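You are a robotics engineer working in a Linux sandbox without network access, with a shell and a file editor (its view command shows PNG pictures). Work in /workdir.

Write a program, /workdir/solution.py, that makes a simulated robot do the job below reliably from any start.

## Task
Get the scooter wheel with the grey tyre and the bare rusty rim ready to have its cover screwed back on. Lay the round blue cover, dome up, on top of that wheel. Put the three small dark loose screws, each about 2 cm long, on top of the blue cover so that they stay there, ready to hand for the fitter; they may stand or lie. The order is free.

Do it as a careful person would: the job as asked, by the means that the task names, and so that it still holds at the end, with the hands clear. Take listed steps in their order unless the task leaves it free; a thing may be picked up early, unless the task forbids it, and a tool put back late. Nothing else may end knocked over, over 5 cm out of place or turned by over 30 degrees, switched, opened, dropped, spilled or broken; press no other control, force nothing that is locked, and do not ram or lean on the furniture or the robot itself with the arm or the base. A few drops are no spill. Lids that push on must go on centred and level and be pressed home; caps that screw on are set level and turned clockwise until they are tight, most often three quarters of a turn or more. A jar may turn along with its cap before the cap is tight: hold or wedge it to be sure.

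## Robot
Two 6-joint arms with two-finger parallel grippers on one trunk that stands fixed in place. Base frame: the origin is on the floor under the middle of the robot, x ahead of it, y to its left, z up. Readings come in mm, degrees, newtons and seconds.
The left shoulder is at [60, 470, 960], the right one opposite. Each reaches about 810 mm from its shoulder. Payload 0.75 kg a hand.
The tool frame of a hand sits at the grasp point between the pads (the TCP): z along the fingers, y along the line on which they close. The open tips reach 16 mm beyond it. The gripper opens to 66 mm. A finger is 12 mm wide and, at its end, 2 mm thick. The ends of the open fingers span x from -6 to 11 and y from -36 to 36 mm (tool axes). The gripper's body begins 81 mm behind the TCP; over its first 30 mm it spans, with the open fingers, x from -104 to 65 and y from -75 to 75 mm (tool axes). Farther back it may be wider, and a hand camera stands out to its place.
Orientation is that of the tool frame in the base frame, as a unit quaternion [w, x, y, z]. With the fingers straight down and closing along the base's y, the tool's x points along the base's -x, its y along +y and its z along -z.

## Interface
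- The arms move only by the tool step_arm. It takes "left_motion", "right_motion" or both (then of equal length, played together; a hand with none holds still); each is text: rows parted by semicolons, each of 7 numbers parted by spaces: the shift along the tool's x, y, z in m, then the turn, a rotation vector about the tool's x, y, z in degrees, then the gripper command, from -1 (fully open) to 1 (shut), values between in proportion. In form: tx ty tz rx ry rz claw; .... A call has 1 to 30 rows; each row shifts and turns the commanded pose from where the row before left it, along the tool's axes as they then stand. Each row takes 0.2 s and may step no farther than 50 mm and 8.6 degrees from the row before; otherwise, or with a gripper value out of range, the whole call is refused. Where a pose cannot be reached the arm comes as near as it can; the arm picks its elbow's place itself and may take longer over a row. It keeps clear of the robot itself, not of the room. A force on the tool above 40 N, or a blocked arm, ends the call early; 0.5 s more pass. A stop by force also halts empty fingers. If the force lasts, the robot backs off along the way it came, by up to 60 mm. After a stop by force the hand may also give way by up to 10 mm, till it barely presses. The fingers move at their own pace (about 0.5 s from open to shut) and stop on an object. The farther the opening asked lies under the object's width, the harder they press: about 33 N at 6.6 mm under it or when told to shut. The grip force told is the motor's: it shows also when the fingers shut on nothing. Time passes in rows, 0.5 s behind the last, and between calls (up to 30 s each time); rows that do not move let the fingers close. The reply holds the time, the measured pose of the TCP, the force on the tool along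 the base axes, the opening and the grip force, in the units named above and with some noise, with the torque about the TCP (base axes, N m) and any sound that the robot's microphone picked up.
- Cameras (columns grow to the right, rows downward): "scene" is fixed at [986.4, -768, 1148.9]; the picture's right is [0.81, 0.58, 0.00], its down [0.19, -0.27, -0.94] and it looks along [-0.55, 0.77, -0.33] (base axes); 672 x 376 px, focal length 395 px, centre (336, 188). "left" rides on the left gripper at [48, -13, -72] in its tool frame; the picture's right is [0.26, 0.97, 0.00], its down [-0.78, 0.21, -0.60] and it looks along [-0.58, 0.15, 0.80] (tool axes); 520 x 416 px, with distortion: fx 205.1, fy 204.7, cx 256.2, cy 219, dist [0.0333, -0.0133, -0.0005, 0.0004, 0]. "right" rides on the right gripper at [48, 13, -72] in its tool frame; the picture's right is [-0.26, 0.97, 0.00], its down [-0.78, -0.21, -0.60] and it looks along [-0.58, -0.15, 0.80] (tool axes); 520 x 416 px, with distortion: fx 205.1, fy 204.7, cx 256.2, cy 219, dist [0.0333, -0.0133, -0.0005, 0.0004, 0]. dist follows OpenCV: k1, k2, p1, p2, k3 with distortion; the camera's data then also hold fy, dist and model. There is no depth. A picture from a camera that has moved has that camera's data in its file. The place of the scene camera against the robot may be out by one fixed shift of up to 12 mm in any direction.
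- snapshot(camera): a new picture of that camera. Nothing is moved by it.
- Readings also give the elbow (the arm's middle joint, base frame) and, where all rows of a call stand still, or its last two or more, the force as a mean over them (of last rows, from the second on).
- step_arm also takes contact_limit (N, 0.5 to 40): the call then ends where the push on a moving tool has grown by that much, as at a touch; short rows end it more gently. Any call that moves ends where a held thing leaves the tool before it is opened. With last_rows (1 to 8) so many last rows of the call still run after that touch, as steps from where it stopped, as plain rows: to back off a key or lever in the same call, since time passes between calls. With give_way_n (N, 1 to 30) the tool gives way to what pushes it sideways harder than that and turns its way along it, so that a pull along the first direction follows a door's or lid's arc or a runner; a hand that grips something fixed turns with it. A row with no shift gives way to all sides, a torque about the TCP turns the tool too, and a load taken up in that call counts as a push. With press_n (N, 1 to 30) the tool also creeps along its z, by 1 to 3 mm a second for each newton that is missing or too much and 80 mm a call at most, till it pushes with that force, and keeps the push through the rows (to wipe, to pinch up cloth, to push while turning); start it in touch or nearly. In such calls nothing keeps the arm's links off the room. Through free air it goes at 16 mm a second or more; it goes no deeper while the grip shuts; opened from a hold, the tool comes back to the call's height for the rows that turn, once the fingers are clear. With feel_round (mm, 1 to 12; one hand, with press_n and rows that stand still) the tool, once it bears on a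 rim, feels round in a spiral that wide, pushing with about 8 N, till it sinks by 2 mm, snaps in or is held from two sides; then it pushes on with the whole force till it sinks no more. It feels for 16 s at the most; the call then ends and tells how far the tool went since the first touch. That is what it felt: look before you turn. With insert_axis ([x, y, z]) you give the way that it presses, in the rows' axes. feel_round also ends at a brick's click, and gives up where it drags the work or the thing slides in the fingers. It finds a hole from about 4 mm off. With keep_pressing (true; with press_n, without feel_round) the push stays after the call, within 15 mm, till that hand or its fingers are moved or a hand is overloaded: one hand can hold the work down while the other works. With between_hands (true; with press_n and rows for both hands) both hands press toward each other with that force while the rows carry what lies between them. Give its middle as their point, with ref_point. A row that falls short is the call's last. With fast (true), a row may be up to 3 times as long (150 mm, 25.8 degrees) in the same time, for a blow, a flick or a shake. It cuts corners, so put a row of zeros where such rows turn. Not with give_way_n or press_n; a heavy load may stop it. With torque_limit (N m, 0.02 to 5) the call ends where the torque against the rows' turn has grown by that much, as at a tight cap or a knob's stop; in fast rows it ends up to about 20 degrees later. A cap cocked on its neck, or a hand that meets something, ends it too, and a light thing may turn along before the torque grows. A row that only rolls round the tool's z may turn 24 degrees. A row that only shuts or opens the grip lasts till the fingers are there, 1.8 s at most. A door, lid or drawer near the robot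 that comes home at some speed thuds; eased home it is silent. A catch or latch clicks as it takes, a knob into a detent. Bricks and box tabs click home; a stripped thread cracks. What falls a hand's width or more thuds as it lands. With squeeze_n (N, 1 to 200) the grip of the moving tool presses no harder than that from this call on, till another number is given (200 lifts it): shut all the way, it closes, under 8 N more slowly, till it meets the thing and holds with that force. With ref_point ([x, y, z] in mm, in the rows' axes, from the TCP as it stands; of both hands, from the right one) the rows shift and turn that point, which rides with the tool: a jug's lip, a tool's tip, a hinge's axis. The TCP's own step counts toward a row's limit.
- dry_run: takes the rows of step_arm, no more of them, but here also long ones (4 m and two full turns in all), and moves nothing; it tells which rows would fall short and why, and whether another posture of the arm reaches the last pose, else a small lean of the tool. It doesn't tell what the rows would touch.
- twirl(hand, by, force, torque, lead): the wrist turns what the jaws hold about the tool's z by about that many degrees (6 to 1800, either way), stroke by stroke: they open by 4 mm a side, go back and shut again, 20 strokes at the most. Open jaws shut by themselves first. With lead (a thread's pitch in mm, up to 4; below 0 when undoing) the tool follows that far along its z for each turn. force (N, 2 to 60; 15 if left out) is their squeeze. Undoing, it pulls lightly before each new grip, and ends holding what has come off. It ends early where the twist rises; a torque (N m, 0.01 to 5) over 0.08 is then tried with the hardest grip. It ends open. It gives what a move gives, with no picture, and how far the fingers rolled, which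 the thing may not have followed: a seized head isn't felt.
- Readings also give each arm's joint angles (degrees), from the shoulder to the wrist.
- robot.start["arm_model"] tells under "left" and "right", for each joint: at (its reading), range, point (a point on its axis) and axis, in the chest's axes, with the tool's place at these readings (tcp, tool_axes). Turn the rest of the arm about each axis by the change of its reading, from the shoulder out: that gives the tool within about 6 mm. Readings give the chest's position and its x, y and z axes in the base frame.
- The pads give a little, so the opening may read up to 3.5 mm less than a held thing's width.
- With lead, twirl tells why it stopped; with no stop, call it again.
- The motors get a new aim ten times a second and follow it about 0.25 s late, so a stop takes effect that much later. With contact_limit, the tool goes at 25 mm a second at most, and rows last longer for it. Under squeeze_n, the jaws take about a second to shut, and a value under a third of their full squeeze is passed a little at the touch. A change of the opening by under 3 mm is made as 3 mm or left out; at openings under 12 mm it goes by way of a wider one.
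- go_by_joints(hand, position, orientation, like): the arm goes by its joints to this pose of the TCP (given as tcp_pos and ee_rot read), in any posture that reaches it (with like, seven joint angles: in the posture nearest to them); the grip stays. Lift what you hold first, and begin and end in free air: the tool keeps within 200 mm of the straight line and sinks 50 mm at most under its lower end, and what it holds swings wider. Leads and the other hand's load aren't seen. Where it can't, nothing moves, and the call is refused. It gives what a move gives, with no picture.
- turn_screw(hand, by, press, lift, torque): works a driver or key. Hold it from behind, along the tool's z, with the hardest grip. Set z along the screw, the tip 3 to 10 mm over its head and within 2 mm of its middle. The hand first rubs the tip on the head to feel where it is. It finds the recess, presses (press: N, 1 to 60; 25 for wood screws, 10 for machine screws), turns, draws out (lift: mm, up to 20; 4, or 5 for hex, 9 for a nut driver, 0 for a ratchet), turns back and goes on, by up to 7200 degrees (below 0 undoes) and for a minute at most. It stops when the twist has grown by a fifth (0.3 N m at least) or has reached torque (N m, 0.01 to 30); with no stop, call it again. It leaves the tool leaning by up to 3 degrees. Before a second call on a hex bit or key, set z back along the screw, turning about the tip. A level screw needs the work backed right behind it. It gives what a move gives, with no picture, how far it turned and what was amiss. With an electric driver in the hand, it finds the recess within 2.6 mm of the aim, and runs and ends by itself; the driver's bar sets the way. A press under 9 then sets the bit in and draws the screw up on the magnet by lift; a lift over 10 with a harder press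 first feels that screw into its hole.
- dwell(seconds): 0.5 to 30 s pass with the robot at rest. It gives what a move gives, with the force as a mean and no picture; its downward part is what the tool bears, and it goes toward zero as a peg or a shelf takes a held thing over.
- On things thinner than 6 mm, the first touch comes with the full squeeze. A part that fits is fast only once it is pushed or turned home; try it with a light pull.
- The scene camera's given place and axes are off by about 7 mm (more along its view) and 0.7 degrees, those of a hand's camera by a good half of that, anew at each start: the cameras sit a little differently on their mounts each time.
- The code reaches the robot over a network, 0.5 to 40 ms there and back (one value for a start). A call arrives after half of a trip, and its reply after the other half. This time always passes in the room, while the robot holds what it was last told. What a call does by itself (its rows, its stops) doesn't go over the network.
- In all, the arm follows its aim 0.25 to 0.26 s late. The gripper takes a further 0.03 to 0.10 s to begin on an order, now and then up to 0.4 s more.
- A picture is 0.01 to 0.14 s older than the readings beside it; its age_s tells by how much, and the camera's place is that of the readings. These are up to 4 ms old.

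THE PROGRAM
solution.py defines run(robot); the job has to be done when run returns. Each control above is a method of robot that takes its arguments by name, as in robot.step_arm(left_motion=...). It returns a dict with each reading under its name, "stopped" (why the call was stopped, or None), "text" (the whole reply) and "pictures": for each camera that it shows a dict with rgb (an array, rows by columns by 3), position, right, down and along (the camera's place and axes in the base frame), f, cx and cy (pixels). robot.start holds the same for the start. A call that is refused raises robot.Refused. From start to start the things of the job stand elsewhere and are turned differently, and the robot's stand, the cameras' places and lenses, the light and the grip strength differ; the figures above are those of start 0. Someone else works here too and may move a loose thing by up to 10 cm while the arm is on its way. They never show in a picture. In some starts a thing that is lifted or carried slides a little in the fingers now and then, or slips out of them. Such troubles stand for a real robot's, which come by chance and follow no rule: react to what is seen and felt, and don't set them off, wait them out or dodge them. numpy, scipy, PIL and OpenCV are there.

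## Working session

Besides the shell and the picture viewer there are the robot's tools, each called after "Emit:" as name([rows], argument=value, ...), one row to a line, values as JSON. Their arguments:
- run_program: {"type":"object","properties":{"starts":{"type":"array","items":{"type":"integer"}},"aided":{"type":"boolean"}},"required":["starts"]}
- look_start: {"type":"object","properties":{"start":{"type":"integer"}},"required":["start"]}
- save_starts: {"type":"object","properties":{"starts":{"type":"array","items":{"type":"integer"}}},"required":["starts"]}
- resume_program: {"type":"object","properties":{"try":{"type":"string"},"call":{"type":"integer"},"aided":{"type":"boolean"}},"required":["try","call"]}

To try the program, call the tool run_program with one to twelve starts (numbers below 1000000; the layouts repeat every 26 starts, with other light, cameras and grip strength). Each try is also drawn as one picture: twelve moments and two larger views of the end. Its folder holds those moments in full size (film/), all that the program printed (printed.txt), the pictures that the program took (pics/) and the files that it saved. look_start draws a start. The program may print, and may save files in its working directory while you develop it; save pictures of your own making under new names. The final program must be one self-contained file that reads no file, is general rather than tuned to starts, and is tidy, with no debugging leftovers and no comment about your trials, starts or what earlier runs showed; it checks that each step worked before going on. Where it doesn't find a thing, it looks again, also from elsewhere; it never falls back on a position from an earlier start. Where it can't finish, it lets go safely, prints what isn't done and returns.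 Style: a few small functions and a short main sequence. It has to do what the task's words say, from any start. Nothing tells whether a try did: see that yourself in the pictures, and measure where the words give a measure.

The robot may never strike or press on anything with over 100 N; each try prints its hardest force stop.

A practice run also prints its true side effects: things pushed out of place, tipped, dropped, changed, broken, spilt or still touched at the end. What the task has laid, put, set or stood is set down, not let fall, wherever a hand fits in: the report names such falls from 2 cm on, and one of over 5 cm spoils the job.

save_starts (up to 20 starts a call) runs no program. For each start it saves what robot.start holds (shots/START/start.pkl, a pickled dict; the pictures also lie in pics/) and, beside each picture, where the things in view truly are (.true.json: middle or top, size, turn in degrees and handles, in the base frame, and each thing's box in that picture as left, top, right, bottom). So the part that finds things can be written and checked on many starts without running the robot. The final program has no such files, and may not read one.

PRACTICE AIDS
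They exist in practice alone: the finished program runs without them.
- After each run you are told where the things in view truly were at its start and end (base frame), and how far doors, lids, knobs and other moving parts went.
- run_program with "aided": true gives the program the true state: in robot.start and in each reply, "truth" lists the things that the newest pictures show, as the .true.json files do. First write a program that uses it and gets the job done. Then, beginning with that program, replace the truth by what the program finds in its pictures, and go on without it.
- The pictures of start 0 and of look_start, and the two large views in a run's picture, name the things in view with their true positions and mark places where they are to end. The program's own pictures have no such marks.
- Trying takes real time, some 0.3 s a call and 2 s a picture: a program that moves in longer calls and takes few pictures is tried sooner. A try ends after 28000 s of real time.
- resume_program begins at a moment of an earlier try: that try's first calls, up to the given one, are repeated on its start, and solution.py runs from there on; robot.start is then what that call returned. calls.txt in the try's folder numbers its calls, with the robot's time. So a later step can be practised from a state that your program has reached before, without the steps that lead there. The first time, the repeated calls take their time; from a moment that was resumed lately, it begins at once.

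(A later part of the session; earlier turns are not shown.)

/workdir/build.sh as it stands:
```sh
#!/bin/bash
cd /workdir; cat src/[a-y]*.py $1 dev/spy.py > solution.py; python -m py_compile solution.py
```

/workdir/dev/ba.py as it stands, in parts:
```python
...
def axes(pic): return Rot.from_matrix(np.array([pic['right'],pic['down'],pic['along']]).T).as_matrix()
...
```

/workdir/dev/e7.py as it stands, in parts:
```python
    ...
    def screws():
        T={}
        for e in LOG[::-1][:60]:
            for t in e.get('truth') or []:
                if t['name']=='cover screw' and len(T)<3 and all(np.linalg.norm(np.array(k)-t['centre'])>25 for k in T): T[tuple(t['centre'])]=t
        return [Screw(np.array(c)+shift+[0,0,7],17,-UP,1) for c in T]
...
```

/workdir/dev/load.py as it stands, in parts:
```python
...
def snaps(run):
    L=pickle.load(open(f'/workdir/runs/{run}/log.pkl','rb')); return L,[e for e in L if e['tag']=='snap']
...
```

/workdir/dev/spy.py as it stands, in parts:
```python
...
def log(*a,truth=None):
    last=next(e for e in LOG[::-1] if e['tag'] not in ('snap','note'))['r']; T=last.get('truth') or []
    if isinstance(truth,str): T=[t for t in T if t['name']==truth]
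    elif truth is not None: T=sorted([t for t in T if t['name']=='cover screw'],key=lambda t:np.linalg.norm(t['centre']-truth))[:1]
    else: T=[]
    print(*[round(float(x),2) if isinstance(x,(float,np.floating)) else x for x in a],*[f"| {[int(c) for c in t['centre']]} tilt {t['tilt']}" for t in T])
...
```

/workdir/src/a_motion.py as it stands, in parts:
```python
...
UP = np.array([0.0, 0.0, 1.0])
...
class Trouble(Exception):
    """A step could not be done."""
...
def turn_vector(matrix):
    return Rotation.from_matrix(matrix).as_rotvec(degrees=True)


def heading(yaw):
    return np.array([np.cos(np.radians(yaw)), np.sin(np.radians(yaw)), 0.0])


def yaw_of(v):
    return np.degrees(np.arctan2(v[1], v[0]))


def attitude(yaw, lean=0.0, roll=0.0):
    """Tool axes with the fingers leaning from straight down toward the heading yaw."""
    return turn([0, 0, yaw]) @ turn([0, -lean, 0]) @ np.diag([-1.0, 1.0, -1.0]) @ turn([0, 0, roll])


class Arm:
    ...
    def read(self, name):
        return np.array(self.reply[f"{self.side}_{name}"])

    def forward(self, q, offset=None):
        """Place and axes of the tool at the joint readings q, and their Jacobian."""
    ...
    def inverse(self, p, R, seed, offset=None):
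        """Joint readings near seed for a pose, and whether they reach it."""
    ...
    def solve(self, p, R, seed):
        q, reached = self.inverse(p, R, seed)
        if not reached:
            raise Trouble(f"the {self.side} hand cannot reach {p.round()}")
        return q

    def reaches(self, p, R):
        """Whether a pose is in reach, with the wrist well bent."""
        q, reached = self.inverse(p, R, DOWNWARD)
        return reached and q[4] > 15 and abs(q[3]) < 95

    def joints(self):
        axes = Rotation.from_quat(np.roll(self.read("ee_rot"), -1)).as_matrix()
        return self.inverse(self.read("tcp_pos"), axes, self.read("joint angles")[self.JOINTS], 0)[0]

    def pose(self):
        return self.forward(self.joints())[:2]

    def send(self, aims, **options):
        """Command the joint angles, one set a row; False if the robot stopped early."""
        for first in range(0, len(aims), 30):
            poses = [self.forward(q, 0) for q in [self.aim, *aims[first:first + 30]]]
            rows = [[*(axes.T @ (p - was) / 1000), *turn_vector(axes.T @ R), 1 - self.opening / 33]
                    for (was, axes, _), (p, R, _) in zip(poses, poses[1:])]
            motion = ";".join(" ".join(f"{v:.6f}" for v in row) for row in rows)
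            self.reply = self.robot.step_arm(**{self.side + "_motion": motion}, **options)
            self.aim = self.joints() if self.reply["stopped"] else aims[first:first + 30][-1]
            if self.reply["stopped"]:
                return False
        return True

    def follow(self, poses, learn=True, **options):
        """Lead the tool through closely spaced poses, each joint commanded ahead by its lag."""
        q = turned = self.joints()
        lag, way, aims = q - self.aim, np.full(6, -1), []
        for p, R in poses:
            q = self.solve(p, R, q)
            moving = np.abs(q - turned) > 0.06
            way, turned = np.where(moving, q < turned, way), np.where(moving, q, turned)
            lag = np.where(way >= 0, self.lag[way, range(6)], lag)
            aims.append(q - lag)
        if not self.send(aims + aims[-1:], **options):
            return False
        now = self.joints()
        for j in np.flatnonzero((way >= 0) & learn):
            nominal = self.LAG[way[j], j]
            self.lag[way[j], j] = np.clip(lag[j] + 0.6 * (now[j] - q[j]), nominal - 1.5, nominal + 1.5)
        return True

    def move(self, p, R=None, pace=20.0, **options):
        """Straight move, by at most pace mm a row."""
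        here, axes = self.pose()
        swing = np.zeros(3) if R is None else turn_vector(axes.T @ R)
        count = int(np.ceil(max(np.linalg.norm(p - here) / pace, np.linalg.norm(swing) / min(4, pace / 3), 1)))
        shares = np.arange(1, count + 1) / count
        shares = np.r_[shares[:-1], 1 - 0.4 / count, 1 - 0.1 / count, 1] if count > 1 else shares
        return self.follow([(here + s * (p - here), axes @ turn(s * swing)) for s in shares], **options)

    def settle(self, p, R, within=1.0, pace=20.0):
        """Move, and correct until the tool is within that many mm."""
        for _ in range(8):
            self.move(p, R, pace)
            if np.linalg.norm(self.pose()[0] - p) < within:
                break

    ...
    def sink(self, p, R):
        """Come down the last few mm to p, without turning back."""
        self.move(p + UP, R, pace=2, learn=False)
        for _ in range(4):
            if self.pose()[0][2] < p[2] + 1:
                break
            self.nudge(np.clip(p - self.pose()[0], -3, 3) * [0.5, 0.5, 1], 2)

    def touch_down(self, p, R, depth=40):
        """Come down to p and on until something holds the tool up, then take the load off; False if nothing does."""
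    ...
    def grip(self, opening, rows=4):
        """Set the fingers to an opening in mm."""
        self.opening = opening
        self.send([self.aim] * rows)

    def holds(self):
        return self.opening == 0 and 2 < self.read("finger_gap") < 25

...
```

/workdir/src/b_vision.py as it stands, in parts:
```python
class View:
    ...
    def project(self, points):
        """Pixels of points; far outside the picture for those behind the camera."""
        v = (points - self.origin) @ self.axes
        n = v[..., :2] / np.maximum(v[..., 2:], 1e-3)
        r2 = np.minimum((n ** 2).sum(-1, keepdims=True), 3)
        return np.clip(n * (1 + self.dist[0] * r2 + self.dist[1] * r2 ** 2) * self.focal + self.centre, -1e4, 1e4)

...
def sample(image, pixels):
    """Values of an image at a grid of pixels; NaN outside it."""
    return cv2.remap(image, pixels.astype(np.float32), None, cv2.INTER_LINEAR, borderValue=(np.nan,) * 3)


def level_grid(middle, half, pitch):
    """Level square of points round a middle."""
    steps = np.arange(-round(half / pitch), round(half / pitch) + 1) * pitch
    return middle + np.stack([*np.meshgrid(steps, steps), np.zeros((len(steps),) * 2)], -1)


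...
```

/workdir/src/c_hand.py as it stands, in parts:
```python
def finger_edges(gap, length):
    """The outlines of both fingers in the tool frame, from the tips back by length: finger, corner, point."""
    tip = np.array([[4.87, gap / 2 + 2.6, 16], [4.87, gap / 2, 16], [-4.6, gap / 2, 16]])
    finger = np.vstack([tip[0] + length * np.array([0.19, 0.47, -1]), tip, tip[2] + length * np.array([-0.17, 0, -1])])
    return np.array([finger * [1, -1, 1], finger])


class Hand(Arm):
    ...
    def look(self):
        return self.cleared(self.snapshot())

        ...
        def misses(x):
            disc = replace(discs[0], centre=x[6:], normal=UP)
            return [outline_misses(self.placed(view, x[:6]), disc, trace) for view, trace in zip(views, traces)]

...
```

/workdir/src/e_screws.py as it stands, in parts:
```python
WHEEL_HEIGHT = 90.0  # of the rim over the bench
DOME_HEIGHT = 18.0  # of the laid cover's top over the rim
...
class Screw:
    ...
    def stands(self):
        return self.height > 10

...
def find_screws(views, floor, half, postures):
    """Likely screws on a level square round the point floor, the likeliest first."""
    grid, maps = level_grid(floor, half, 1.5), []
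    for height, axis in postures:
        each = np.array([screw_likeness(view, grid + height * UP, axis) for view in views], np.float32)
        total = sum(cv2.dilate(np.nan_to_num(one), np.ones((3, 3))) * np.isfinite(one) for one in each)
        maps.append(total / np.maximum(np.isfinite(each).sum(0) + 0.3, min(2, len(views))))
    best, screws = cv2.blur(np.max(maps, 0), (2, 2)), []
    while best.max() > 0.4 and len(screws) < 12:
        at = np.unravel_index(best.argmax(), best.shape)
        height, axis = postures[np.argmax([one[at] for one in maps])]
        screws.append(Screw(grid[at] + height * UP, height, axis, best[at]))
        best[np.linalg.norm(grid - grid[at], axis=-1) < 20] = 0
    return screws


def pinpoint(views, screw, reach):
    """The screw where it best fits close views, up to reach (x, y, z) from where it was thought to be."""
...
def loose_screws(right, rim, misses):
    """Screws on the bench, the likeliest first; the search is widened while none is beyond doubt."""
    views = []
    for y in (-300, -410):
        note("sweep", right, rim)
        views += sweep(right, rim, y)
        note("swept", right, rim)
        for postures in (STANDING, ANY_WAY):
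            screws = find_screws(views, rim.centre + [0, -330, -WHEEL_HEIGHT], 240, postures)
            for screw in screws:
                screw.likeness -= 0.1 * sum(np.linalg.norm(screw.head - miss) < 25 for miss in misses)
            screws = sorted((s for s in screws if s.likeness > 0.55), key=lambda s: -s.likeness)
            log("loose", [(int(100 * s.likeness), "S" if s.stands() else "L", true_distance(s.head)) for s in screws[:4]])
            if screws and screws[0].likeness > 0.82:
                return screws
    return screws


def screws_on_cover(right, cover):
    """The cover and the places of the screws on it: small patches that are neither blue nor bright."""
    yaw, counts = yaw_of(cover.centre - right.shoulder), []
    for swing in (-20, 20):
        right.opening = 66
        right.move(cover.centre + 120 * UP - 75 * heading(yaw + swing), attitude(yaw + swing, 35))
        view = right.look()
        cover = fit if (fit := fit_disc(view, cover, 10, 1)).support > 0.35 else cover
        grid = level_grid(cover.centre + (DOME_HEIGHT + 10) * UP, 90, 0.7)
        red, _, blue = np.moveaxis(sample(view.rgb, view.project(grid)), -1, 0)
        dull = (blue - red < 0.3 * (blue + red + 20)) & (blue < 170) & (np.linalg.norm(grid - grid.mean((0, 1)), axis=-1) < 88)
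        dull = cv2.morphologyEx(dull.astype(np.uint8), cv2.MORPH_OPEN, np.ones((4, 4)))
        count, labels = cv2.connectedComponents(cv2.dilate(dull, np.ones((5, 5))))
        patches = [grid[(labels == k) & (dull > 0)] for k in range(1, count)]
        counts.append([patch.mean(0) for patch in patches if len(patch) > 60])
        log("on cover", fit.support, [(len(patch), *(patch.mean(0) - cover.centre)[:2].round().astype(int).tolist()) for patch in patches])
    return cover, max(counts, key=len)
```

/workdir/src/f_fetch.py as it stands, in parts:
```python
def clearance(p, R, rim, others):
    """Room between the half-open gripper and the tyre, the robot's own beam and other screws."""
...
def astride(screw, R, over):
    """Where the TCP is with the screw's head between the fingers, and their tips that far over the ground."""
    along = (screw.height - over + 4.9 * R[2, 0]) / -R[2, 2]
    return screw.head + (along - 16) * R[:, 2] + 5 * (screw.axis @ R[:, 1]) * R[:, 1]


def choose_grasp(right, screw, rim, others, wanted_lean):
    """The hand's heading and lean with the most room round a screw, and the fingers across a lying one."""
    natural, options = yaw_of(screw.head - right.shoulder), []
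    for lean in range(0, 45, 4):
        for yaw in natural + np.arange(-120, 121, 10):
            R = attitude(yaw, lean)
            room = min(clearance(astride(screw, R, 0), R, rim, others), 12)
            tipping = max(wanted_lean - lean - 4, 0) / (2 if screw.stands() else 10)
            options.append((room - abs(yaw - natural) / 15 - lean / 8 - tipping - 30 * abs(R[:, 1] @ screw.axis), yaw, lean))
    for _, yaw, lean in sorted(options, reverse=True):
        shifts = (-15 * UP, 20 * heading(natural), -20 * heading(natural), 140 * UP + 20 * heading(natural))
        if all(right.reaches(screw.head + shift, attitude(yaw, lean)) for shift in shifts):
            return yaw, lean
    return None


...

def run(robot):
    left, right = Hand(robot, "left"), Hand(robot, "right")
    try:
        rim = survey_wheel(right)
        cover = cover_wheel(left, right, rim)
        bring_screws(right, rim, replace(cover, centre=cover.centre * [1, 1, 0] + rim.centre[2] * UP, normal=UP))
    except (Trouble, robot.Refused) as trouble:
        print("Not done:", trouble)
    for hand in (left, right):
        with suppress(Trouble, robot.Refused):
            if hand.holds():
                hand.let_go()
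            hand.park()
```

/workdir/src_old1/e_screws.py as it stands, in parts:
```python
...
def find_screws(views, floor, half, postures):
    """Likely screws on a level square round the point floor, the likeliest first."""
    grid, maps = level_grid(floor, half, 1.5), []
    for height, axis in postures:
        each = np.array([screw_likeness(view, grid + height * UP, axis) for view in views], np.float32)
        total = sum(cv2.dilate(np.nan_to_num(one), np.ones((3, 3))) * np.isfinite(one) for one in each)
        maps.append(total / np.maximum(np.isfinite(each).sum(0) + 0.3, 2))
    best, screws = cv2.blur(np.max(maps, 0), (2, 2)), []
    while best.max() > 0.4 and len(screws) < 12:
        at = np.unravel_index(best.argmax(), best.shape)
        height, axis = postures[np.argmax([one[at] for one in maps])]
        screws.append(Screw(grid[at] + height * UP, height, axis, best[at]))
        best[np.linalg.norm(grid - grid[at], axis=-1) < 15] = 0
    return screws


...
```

Emit:
run_program(starts=[1,4,6], aided=true)

```text
start 1: the program ran to its end; ended at 240 s after 189 calls; force stops 0; side effects: none; picture: runs/012_start1/film.png
truly, at the start (base frame, mm): wheel cover middle [600.0, 290.0, 901.0], turned -90.0 degrees; scooter wheel middle [570.0, -20.0, 767.0], turned -90.0 degrees; cover screw middle [584.0, -294.0, 730.0], turned -3.0 degrees; cover screw middle [469.0, -266.0, 730.0], turned 34.0 degrees; cover screw middle [692.0, -338.0, 730.0], turned -160.0 degrees; spark plug middle [741.0, 601.0, 926.0], turned -90.0 degrees; old engine middle [786.0, 794.0, 852.0], turned -90.0 degrees
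truly, at the end (base frame, mm): wheel cover middle [567.0, -20.0, 817.0], turned -68.0 degrees; scooter wheel middle [570.0, -20.0, 767.0], turned -90.0 degrees; cover screw middle [584.0, -294.0, 730.0], turned -3.0 degrees; cover screw middle [485.0, -261.0, 725.0], turned 142.0 degrees; cover screw middle [692.0, -338.0, 730.0], turned -160.0 degrees; grease tin middle [600.0, 290.0, 809.0], turned -90.0 degrees; clutch cover middle [556.0, -617.0, 740.0], turned -90.0 degrees; spark plug middle [741.0, 601.0, 926.0], turned -90.0 degrees
truly, parts that move: wheel axle turns from 0 (shut) to 360 (open) degrees: 0 at the start, 0 to 0 on the way, 0 at the end
right [ 0.9  0.9 -3.9] [-0.   0.3  0.  -1.1 -0.5 -2.7] [573.8 -22.4 810.8] 0.74 [90, 73, 86]
left [-0.4  2.1  5.4] [-0.   0.  -0.   4.8  1.  -2. ] [589.7 266.6 893.9] 0.84 [84, 98]
left [-0.4  2.1  5.4] [-0.  -0.   1.5  4.7  0.3 -0.5] [592.4 279.8 883. ] 0.77 [88, 89, 70]
gap 4.7 | [600, 290, 901] tilt 1
lifted 5.6 | [598, 288, 927] tilt 6
carried 5.9 0.7 | [588, -14, 915] tilt 7
held [-2.3  2.6 -0.1] 18.2 5.9 | [579, -24, 879] tilt 18
held [0.6 0.  0.2] 18.0 5.9 | [582, -26, 862] tilt 18
laid [ 1.9  2.  -3.2] 0.54 0.92 | [567, -20, 817] tilt 0
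loose [(92, 'S', 6), (90, 'S', 5), (87, 'S', 3), (77, 'S', 143)]
  hover 125 [56. 32.] [(76, 'S', array([-3.,  0.])), (48, 'L', array([24., 27.]))] | [469, -266, 730] tilt 0
  hover 60 [56. 32.] [(76, 'S', array([ 1.5, -1.5])), (51, 'L', array([30. , 22.5]))] | [469, -266, 730] tilt 0
  low 0.83 | [469, -266, 730] tilt 0
  bench -0.61 | [469, -266, 730] tilt 0
  align 0.73 [  4.9   7.6 -12.4] | [469, -266, 730] tilt 0
  align 0.57 [ 1.   1.8 -0.5] | [469, -266, 730] tilt 0
  align 0.57 [ 2.8  2.9 -1.3] | [469, -266, 730] tilt 0
  align 0.64 [-2.7 -5.3  0.1] | [469, -266, 730] tilt 0
  grip 0.0 | [485, -261, 725] tilt 79
loose [(90, 'S', 5), (87, 'S', 3), (77, 'S', 138), (71, 'S', 5)]
  hover 125 [38. 32.] [(76, 'S', array([-1.5,  0. ]))] | [584, -294, 730] tilt 0
  hover 60 [38. 32.] [(76, 'L', array([-9., -6.])), (58, 'L', array([10.5,  4.5]))] | [584, -294, 730] tilt 0
  low 0.89 | [584, -294, 730] tilt 0
  bench -0.33 | [584, -294, 730] tilt 0
  align 0.79 [-2.6  0.7  1. ] | [584, -294, 730] tilt 0
  align 0.79 [ 1.3  1.6 -1.3] | [584, -294, 730] tilt 0
  align 0.82 [0.8 0.1 0.1] | [584, -294, 730] tilt 0
  grip 0.0 | [584, -294, 730] tilt 0
loose [(87, 'S', 4), (80, 'S', 5), (72, 'S', 142), (72, 'S', 5)]
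  hover 125 [12. 32.] [(76, 'S', array([ 1.5, -1.5])), (47, 'L', array([24., -9.]))] | [692, -338, 730] tilt 0
Not done: row 1 steps farther than a row can; nothing moved

start 4: the program ran to its end; ended at 400 s after 281 calls; force stops 0; side effects: none; picture: runs/012_start4/film.png
truly, at the start (base frame, mm): wheel cover middle [550.0, 290.0, 901.0], turned -90.0 degrees; scooter wheel middle [520.0, -20.0, 767.0], turned -90.0 degrees; cover screw middle [456.0, -275.0, 730.0], turned 1.0 degrees; cover screw middle [379.0, -285.0, 730.0], turned 83.0 degrees; cover screw middle [517.0, -392.0, 730.0], turned -34.0 degrees; spark plug middle [691.0, 601.0, 926.0], turned -90.0 degrees; old engine middle [736.0, 794.0, 852.0], turned -90.0 degrees
truly, at the end (base frame, mm): wheel cover middle [519.0, -17.0, 817.0], turned -72.0 degrees; scooter wheel middle [520.0, -20.0, 767.0], turned -90.0 degrees; grease tin middle [550.0, 290.0, 809.0], turned -90.0 degrees; spark plug middle [691.0, 601.0, 926.0], turned -90.0 degrees; clutch cover middle [506.0, -617.0, 740.0], turned -90.0 degrees
truly, parts that move: wheel axle turns from 0 (shut) to 360 (open) degrees: 0 at the start, 0 to 0 on the way, 0 at the end
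60 [21. 20.] [(76, 'S', array([-1.5,  0. ])), (45, 'L', array([22.5, 28.5]))] | [517, -392, 730] tilt 0
  low 0.99 | [517, -392, 730] tilt 0
  bench -1.89 | [517, -392, 730] tilt 0
  align 0.99 [-1.9 -0.1 -7.8] | [517, -392, 730] tilt 0
  align 0.99 [-0.5  0.4  0.3] | [517, -392, 730] tilt 0
  grip 10.7 | [517, -392, 730] tilt 1
  down True [ 3.9  2.3 -4. ] 10.7 | [521, 6, 837] tilt 1
  left | [521, 6, 836] tilt 6
on cover 0.68 [(65, 30, -79), (320, 8, 28), (161, 52, 45)]
on cover 0.69 [(47, -3, -27), (79, 0, 18), (174, 61, 29), (218, 7, 36), (157, -61, 52), (921, 34, 76)]
loose [(90, 'S', 8), (75, 'S', 4), (62, 'S', 177), (58, 'S', 223)]
  hover 125 [91. 20.] [(76, 'S', array([-3.,  3.])), (76, 'L', array([-3. , 28.5]))] | [379, -285, 730] tilt 0
  hover 60 [92. 20.] [(76, 'S', array([ 0. , -1.5])), (76, 'L', array([-1.5, 24. ]))] | [379, -285, 730] tilt 0
  low 1.0 | [379, -285, 730] tilt 0
  bench -2.23 | [379, -285, 730] tilt 0
  align 0.89 [-2.8  1.6 -7.4] | [379, -285, 730] tilt 0
  align 0.96 [-1.9 -0.9 -1. ] | [379, -285, 730] tilt 0
  align 0.98 [ 2.7  0.6 -0.4] | [379, -285, 730] tilt 0
  align 0.96 [-1.4 -1.  -1.7] | [379, -285, 730] tilt 0
  grip 10.4 | [380, -285, 730] tilt 1
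  down True [ 0.7  3.1 -0.7] 10.4 | [540, -18, 837] tilt 5
  left | [549, -14, 820] tilt 11
on cover 0.69 [(46, 29, -79), (593, 81, 23), (171, 19, 1), (16, -5, 20), (222, 12, 31), (117, 51, 43)]
on cover 0.69 [(24, -4, -26), (195, 22, -5), (27, -1, 15), (143, 60, 29), (219, 7, 36), (127, -61, 51), (1107, 34, 75)]
loose [(68, 'S', 196), (68, 'S', 2), (62, 'S', 308), (60, 'S', 307)]
loose [(90, 'L', 8), (72, 'L', 193), (71, 'L', 310), (71, 'L', 329)]
  hover 125 [134.  12.] [(76, 'L', array([-4.5,  4.5]))] | [375, -250, 725] tilt 79
  hover 60 [135.  16.] [(76, 'L', array([ 0., -3.])), (44, 'L', array([-3., 18.]))] | [375, -250, 725] tilt 79
  low 1.0 | [375, -250, 725] tilt 79
  bench -2.58 | [375, -250, 725] tilt 79
  align 0.91 [ 2.3  0.6 -1.1] | [375, -250, 725] tilt 79
  align 1.0 [-7.3  0.2  3.1] | [375, -250, 725] tilt 79
  align 0.9 [ 0.  -3.3 -0.3] | [375, -250, 725] tilt 79
  align 1.0 [ 0.9 -0.3  0.2] | [375, -250, 725] tilt 79
  grip 10.4 | [376, -248, 725] tilt 79
  down True [ 2.4 -0.5 -0.8] 10.0 | [507, 20, 829] tilt 85
  left | [507, 20, 829] tilt 85
on cover 0.69 [(24, 26, -82), (592, 81, 23), (170, 19, 1), (208, -3, 17), (193, -17, 38), (158, 50, 43)]
on cover 0.68 [(193, 22, -5), (254, -2, 14), (214, -15, 34), (116, 61, 29), (75, -61, 53), (973, 34, 75)]

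start 6: the program ran to its end; ended at 259 s after 158 calls; force stops 0; side effects: none; picture: runs/012_start6/film.png
truly, at the start (base frame, mm): wheel cover middle [600.0, 340.0, 901.0], turned -90.0 degrees; scooter wheel middle [570.0, 30.0, 767.0], turned -90.0 degrees; cover screw middle [575.0, -220.0, 730.0], turned -23.0 degrees; cover screw middle [486.0, -211.0, 730.0], turned 69.0 degrees; cover screw middle [613.0, -287.0, 730.0], turned 160.0 degrees; spark plug middle [741.0, 651.0, 926.0], turned -90.0 degrees; old engine middle [786.0, 844.0, 852.0], turned -90.0 degrees
truly, at the end (base frame, mm): wheel cover middle [569.0, 33.0, 817.0], turned -66.0 degrees; scooter wheel middle [570.0, 30.0, 767.0], turned -90.0 degrees; cover screw middle [575.0, -220.0, 730.0], turned -23.0 degrees; cover screw middle [486.0, -211.0, 730.0], turned 69.0 degrees; cover screw middle [613.0, -287.0, 730.0], turned 160.0 degrees; crankcase half middle [801.0, -485.0, 759.0], turned -90.0 degrees; clutch cover middle [556.0, -567.0, 740.0], turned -90.0 degrees; brake drum middle [812.0, -291.0, 738.0], turned -90.0 degrees; grease tin middle [600.0, 340.0, 809.0], turned -90.0 degrees; torn saddle middle [789.0, -889.0, 764.0], turned -90.0 degrees; hammer middle [886.0, -77.0, 861.0], turned -93.0 degrees; spark plug middle [741.0, 651.0, 926.0], turned -90.0 degrees
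truly, parts that move: wheel axle turns from 0 (shut) to 360 (open) degrees: 0 at the start, 0 to 0 on the way, 0 at the end
right [-5.8 -0.1  4.4] [-0.   1.   0.  -3.9 -1.4  1.2] [581.8  21.7 807.2] 0.7 [90, 70, 81]
left [-7.2  0.3  6.1] [0.  0.  0.  2.5 1.9 0.3] [592.3 328.2 894.1] 0.79 [76, 89]
left [-7.2  0.3  6.1] [-0.  -0.   1.1  2.3  2.3 -0.3] [593.5 337.9 884. ] 0.57 [83, 82, 56]
gap 4.5 | [600, 340, 901] tilt 1
lifted 5.8 | [598, 338, 923] tilt 6
carried 5.8 0.74 | [593, 23, 914] tilt 6
held [-1.5  1.1  0.6] 20.0 6.1 | [580, 26, 880] tilt 20
held [-0.   0.4 -1.9] 18.3 6.1 | [582, 25, 860] tilt 18
laid [ 2.3  3.  -3.2] 0.36 0.88 | [569, 33, 817] tilt 0
loose [(91, 'S', 12), (90, 'S', 14), (88, 'S', 12), (69, 'S', 161)]
  hover 125 [80. 44.] [] | [486, -211, 730] tilt 0
loose [(90, 'S', 14), (89, 'S', 11), (81, 'S', 12), (63, 'S', 72)]
  hover 125 [54. 44.] [] | [575, -220, 730] tilt 0
loose [(88, 'S', 11), (81, 'S', 12), (80, 'S', 14), (62, 'S', 162)]
  hover 125 [47. 44.] [] | [613, -287, 730] tilt 0
loose [(81, 'S', 12), (79, 'S', 14), (78, 'S', 11), (61, 'S', 126)]
loose [(81, 'S', 12), (79, 'S', 14), (78, 'S', 11), (72, 'L', 161)]
loose [(72, 'S', 15), (72, 'S', 13), (71, 'S', 13), (68, 'S', 207)]
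loose [(75, 'L', 215), (73, 'L', 248), (72, 'L', 211), (72, 'S', 15)]
  hover 125 [19. 36.] [(66, 'L', array([22.5,  6. ])), (60, 'L', array([3. , 1.5]))] | [613, -287, 730] tilt 0
Not done: row 1 steps farther than a row can; nothing moved
```

```bash
cd /workdir; python -c "
exec(open('dev/load.py').read())
for r in ('012_start4','012_start1'):
    L,S=snaps(r); print(r,len(S),[(i,e['hand'][0],int(e['r']['right_tcp_pos'][1]),int(e['r']['right_tcp_pos'][2])) for i,e in enumerate(S) if i>15 and not 855<e['r']['right_tcp_pos'][2]<875 or e['r']['right_tcp_pos'][1]>-100 and i>17])
"; head -20 runs/012_start4/printed.txt
```

```text
012_start4 81 [(16, 'r', -110, 1028), (17, 'r', -314, 875), (26, 'r', -268, 800), (27, 'r', -278, 773), (28, 'r', -315, 875), (37, 'r', -387, 799), (38, 'r', -390, 773), (39, 'r', -386, 737), (40, 'r', -387, 745), (41, 'r', 1, 873), (42, 'r', -38, 940), (43, 'r', -79, 925), (53, 'r', -278, 798), (54, 'r', -290, 773), (55, 'r', -282, 736), (56, 'r', -283, 742), (57, 'r', -280, 745), (58, 'r', -283, 742), (59, 'r', -282, 744), (60, 'r', -20, 872), (61, 'r', -40, 934), (62, 'r', -82, 925), (72, 'r', -251, 789), (73, 'r', -262, 771), (74, 'r', -257, 736), (75, 'r', -259, 737), (76, 'r', -256, 736), (77, 'r', -253, 737), (78, 'r', -1, 866), (79, 'r', -41, 934), (80, 'r', -80, 926)]
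012_start1 56 [(16, 'r', -120, 1018), (26, 'r', -266, 800), (27, 'r', -284, 775), (28, 'r', -274, 739), (29, 'r', -277, 747), (30, 'r', -276, 747), (31, 'r', -279, 746), (32, 'r', -280, 747), (42, 'r', -293, 802), (43, 'r', -318, 775), (44, 'r', -311, 739), (45, 'r', -307, 739), (46, 'r', -308, 740), (47, 'r', -318, 875)]
right [-4.9 -2.9  3.8] [-0.   0.2  0.   2.8 -0.9  1.1] [517.1  -8.1 811.6] 0.68 [96, 69, 77]
left [-2.2  0.   0.8] [-0.   0.  -0.  -3.3  0.6 -4. ] [543.5 291.6 892.5] 0.88 [87, 89]
left [-2.2  0.   0.8] [-0.  -0.   1.2 -4.1  0.1  1.3] [554.8 310.  886.1] 0.8 [90, 91, 78]
gap 4.8 | [550, 290, 901] tilt 0
lifted 5.2 | [549, 289, 929] tilt 5
carried 5.5 0.7 | [501, -29, 915] tilt 5
held [-0.4  0.5 -2.2] 18.1 5.5 | [530, -26, 878] tilt 18
held [ 0.1 -0.8  0.5] 18.0 5.5 | [531, -28, 863] tilt 18
laid [ 2.3  3.8 -4.4] 0.39 0.78 | [519, -17, 817] tilt 0
loose [(92, 'S', 9), (91, 'S', 12), (90, 'S', 10), (67, 'S', 183)]
  hover 125 [47. 20.] [(76, 'S', array([1.5, 1.5]))] | [456, -275, 730] tilt 0
  hover 60 [47. 20.] [(76, 'S', array([-3. , -1.5])), (41, 'L', array([15., 30.]))] | [456, -275, 730] tilt 0
  low 0.3 | [375, -250, 725] tilt 79
loose [(91, 'S', 12), (90, 'S', 8), (70, 'S', 4), (63, 'S', 176)]
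  hover 125 [21. 20.] [(76, 'S', array([ 1.5, -3. ])), (47, 'L', array([25.5, 27. ]))] | [517, -392, 730] tilt 0
  hover 60 [21. 20.] [(76, 'S', array([-1.5,  0. ])), (45, 'L', array([22.5, 28.5]))] | [517, -392, 730] tilt 0
  low 0.99 | [517, -392, 730] tilt 0
  bench -1.89 | [517, -392, 730] tilt 0
  align 0.99 [-1.9 -0.1 -7.8] | [517, -392, 730] tilt 0
  align 0.99 [-0.5  0.4  0.3] | [517, -392, 730] tilt 0
```

```bash
cd /workdir; python dev/view.py 012_start4 "[42,43,61,62,79,80]" 3 1 n; cp dev/z.png dev/z1.png; python dev/view.py 012_start1 "[26,27,28,29,42,43,44,45]" 4 .9 n
```

```text
(no output)
```

View /workdir/dev/z1.png

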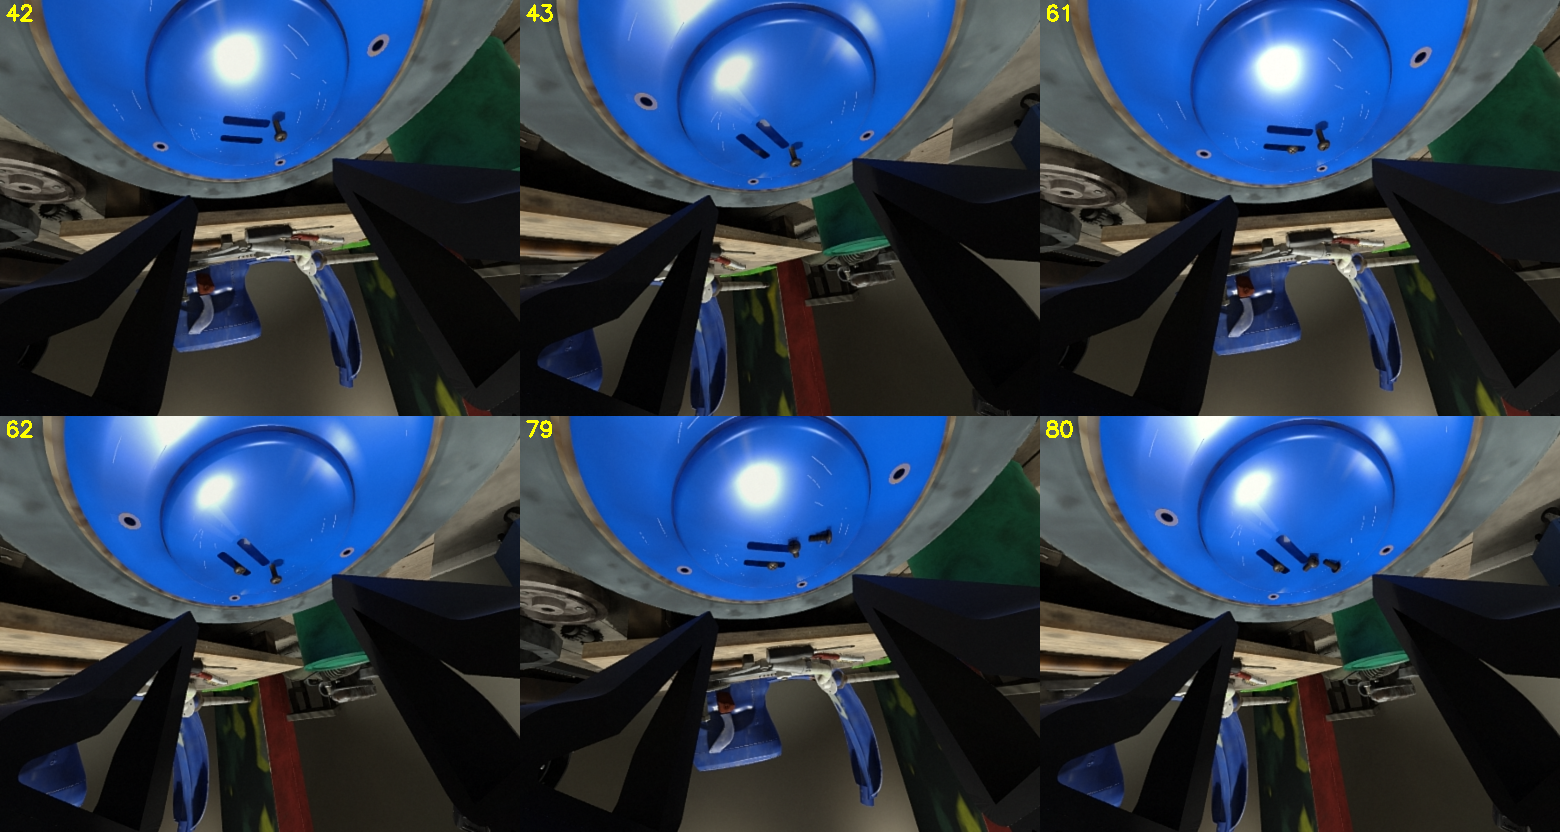

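View /workdir/dev/z.png

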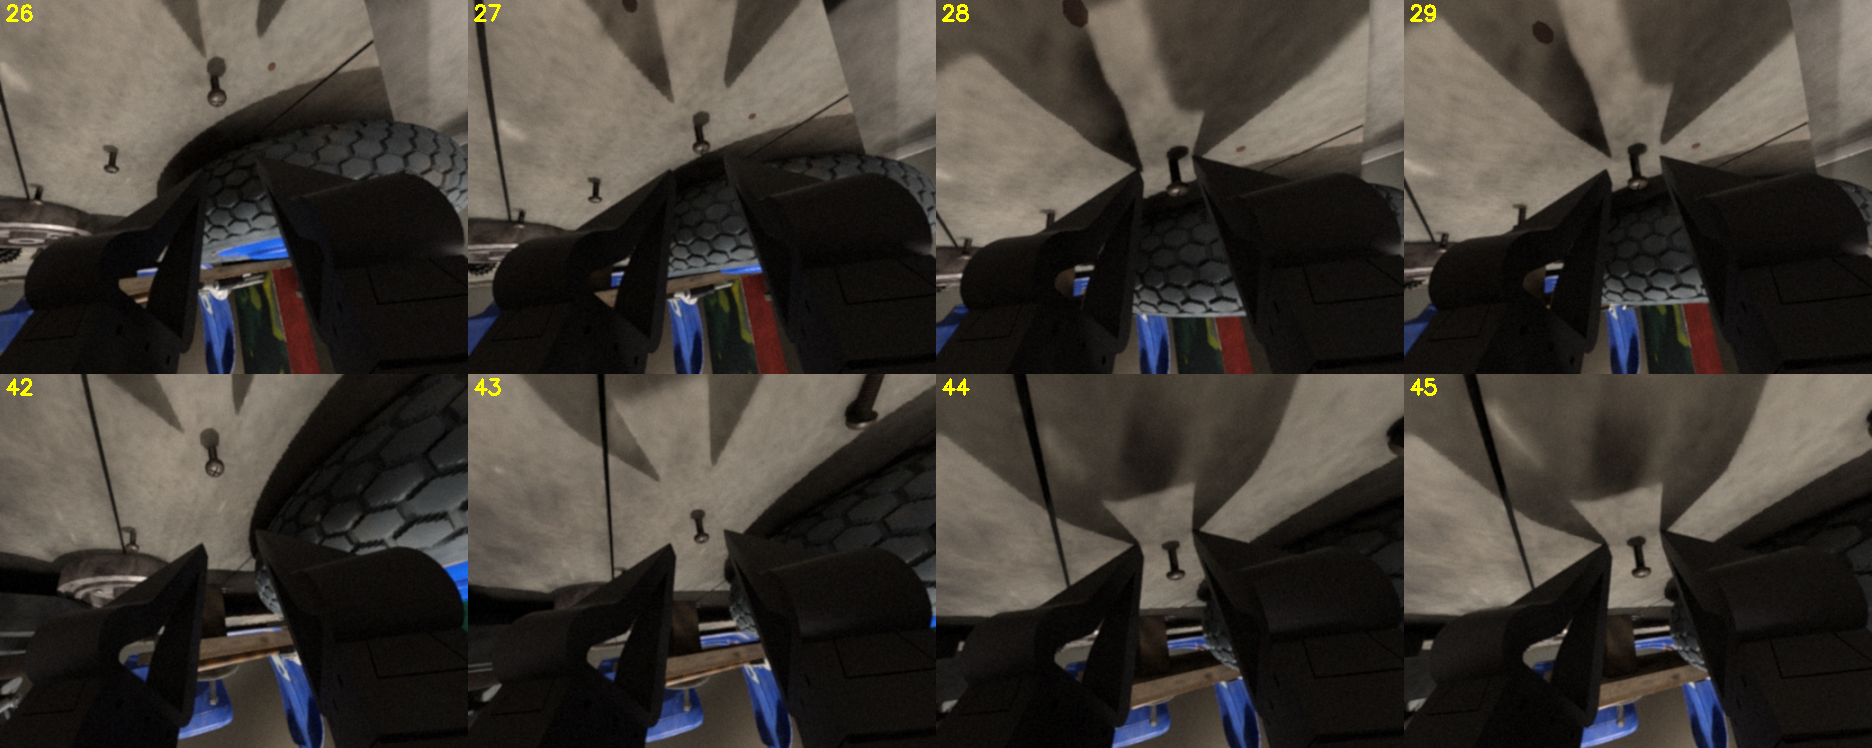

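```bash
cd /workdir; python - <<'E'
p='/workdir/src/a_motion.py'; s=open(p).read()
a=s.index('    def send'); b=s.index('    def follow')
s=s[:a]+'''    def send(self, aims):
        """Command the joint angles, one set a row, in halves where a step is too long; False if the robot stopped early."""
        aims, rows, at = list(aims), [], self.aim
        while aims:
            (was, axes, _), (p, R, _) = self.forward(at, 0), self.forward(aims[0], 0)
            shift, swing = axes.T @ (p - was), turn_vector(axes.T @ R)
            if np.linalg.norm(shift) > 48 or np.linalg.norm(swing) > 8.3:
                aims.insert(0, (at + aims[0]) / 2)
                continue
            rows.append(" ".join(f"{v:.6f}" for v in (*shift / 1000, *swing, 1 - self.opening / 33)))
            at = aims.pop(0)
            if len(rows) == 30 or not aims:
                self.reply = self.robot.step_arm(**{self.side + "_motion": ";".join(rows)})
                self.aim, rows = self.joints() if self.reply["stopped"] else at, []
                if self.reply["stopped"]:
                    return False
        return True

'''+s[b:]
s=s.replace("learn=True, **options","learn=True").replace("aims[-1:], **options","aims[-1:]").replace("pace=20.0, **options","pace=20.0, learn=True").replace("for s in shares], **options)","for s in shares], learn)")
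s=s.replace('''        for p, R in poses:
            q = self.solve(p, R, q)
''','''        for p, R in poses:
            q = (self.solve(p, R, q) if len(aims) == len(poses) - 1 else self.inverse(p, R, q)[0])
''').replace("q = (self.solve(p, R, q) if len(aims) == len(poses) - 1 else self.inverse(p, R, q)[0])","q = self.solve(p, R, q) if len(aims) == len(poses) - 1 else self.inverse(p, R, q)[0]")
open(p,'w').write(s)

p='/workdir/src/e_screws.py'; s=open(p).read()
s=s.replace("+ 0.3, min(2, len(views))))","+ 0.3, 2))")
s=s.replace("rim.centre + [0, -330, -WHEEL_HEIGHT], 240, postures)","rim.centre + [-10, -330, -WHEEL_HEIGHT], 210, postures)")
a=s.index("def screws_on_cover")
s=s[:a]+'''def inspect_cover(right, cover):
    """Look at the dome from two sides: how many screws are on it, and its points that screws or slots take up."""
    yaw, counts, taken = yaw_of(cover.centre - right.shoulder), [], []
    for swing in (-20, 20):
        right.opening = 66
        right.move(cover.centre + 120 * UP - 70 * heading(yaw + swing), attitude(yaw + swing, 35))
        view = right.look()
        grid = level_grid(cover.centre + DOME_HEIGHT * UP, 80, 0.7)
        radius = np.linalg.norm(grid - grid.mean((0, 1)), axis=-1)
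        red, _, blue = np.moveaxis(np.nan_to_num(sample(view.rgb, view.project(grid)), nan=255), -1, 0)
        dark = cv2.morphologyEx(np.log(blue + 8), cv2.MORPH_BLACKHAT, np.ones((25, 25))) > 0.6
        taken.append(grid[dark & (radius < 52)])
        dull = (blue - red < 0.3 * (blue + red + 20)) & (blue < 170) & (radius < 75)
        dull = cv2.morphologyEx(dull.astype(np.uint8), cv2.MORPH_OPEN, np.ones((4, 4)))
        labels = cv2.connectedComponents(cv2.dilate(dull, np.ones((5, 5))))[1]
        areas = np.bincount(labels[dull > 0])
        counts.append(np.sum(areas > 60))
        log("on cover", [(int(a), *(grid[labels == k].mean(0) - cover.centre)[:2].round().astype(int).tolist()) for k, a in enumerate(areas) if a])
    return max(counts), np.vstack(taken)
'''
open(p,'w').write(s)

p='/workdir/src/f_fetch.py'; s=open(p).read()
a=s.index("def choose_grasp"); b=s.index("def run(")
s=s[:a]+'''def choose_grasp(right, screw, rim, others):
    """Tool axes, as upright as may be, with room round a screw and the fingers across a lying one; None if out of reach."""
    natural, options = yaw_of(screw.head - right.shoulder), []
    for lean in range(0, 45, 4):
        for swing in range(-120, 121, 10):
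            R = attitude(natural + swing, lean)
            room = min(clearance(astride(screw, R, 0), R, rim, others), 12)
            options.append((room - abs(swing) / 20 - abs(lean - 6) / 4 - 30 * abs(R[:, 1] @ screw.axis), R))
    shifts = (-15 * UP, 25 * heading(natural), -20 * heading(natural), 150 * UP + 20 * heading(natural))
    ranked = (R for _, R in sorted(options, key=lambda option: -option[0]))
    return next((R for R in ranked if all(right.reaches(screw.head + shift, R) for shift in shifts)), None)


def approach(right, screw, R):
    """Come down on a screw, looking again on the way, till the fingers feel the bench; the screw, or None if it is gone."""
    for over, reach, least in ((90, 16, 0.7), (45, 12, 0.7)):
        right.move(astride(screw, R, over), R)
        was, screw = screw, pinpoint([right.look()], screw, (reach, reach, 0))
        log("  hover", over, screw.likeness, (screw.head - was.head)[:2], truth=screw.head)
        if screw.likeness < least:
            return None
    right.move(astride(screw, R, 24), R, pace=6)
    if not right.touch_down(astride(screw, R, 12), R):
        return None
    (p, axes), ray = right.pose(), screw.head - right.pose()[0] - R @ right.lens
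    ground = (p + finger_edges(right.opening, 0).reshape(-1, 3) @ axes.T)[:, 2].min()
    log("  bench", ground + screw.height - screw.head[2], truth=screw.head)
    return replace(screw, head=screw.head + ray * (ground + screw.height - screw.head[2]) / ray[2])


def pick_screw(right, screw, R):
    """Take a screw by its head; its two ends in the tool frame, or None if it isn't had."""
    screw = approach(right, screw, R)
    if screw is None:
        return None
    for reach in (14, 6, 5, 5, 5, 5):
        screw = pinpoint([right.look()], screw, (reach, reach, 0))
        grasp = astride(screw, R, 8 if screw.stands() else 0.5)
        log("  align", screw.likeness, (grasp - right.pose()[0]) @ R, truth=screw.head)
        if screw.likeness < 0.55:
            return None
        if np.all(np.abs((grasp - right.pose()[0]) @ R) < [2.2, 3.5, 2.5]):
            break
        right.settle(grasp + 7 * UP, R, 1.5, pace=6)
        right.sink(grasp, R)
    ends = (screw.ends() - right.pose()[0]) @ R * [1, 0, 1]
    right.grip(0, 6)
    log("  grip", right.read("finger_gap"), truth=screw.head)
    right.move(right.pose()[0] + 25 * UP, R, pace=6)
    return ends if right.holds() else None


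def choose_spot(cover, taken):
    """The spot nearest to the flat middle of the dome that is clear of slots and other screws."""
    middle = cover.centre + DOME_HEIGHT * UP
    spots = level_grid(middle, 36, 2).reshape(-1, 3)
    room = np.linalg.norm(spots[:, None] - taken, axis=-1).min(1, initial=19)
    return spots[np.argmax(2.5 * room - np.linalg.norm(spots - middle, axis=1))]


def set_screw(right, ends, spot):
    """Carry the held screw to its spot, lower it aslant until the cover bears it, and let go; False if it is lost."""
    right.move(right.pose()[0] * [1, 1, 0] + (spot[2] + 55) * UP)
    R = attitude(yaw_of(spot - right.shoulder), 48)
    ends = ends @ R.T
    goal = spot - ends.mean(0) * [1, 1, 0] - min(ends[0, 2] - 6, ends[1, 2] - 3) * UP
    for above in (45, 22):
        if not right.holds():
            return False
        right.move(goal + above * UP, R)
    borne = right.touch_down(goal + 9 * UP, R)
    log("  down", borne, right.pose()[0] - goal, right.read("finger_gap"), spot, truth=spot)
    had = right.holds()
    right.grip(max(right.read("finger_gap") + 4, 13.5), 3)
    right.grip(right.opening + 6.5, 3)
    right.move(right.pose()[0] + 25 * UP, R, pace=5)
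    log("  left", truth=spot)
    return had


def bring_screws(right, rim, cover):
    """Bring screws from the bench until three are seen on the cover."""
    (count, taken), misses, brought = inspect_cover(right, cover), [], 0
    for _ in range(12):
        loose = loose_screws(right, rim, misses)
        if not loose:
            break
        screw, ends, height = loose[0], None, (rim.centre[2] + 80) * UP
        R = choose_grasp(right, screw, rim, [other for other in loose[1:] if other.likeness > 0.75])
        if R is not None:
            log(" grasp", round(yaw_of(-R[:, 0])), round(np.degrees(np.arccos(-R[2, 2]))))
            right.opening = 30
            right.move(screw.head * [1, 1, 0] + height, R)
            ends = pick_screw(right, screw, R)
        if ends is None:
            misses.append(screw.head)
        else:
            brought += set_screw(right, ends, choose_spot(cover, taken))
        right.move(right.pose()[0] * [1, 1, 0] + height)
        if ends is not None:
            count, taken = inspect_cover(right, cover)
        if min(brought, count) >= 3:
            break
    if count < 3:
        raise Trouble(f"only {count} of the three screws are seen on the cover")


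'''+s[b:]
open(p,'w').write(s)
E
./build.sh; python - <<'E'
import json,glob
print({(t['name'],t['yaw']) for k in range(26) for f in glob.glob(f'/workdir/shots/{k}/pics/*scene.true.json') for t in (lambda d:d if isinstance(d,list) else d.get('things',[]))(json.load(open(f))) if t['name'] in('wheel cover','scooter wheel')})
E
```

```text
{('wheel cover', -90.0), ('scooter wheel', -90.0), ('scooter wheel', -179.0)}
```

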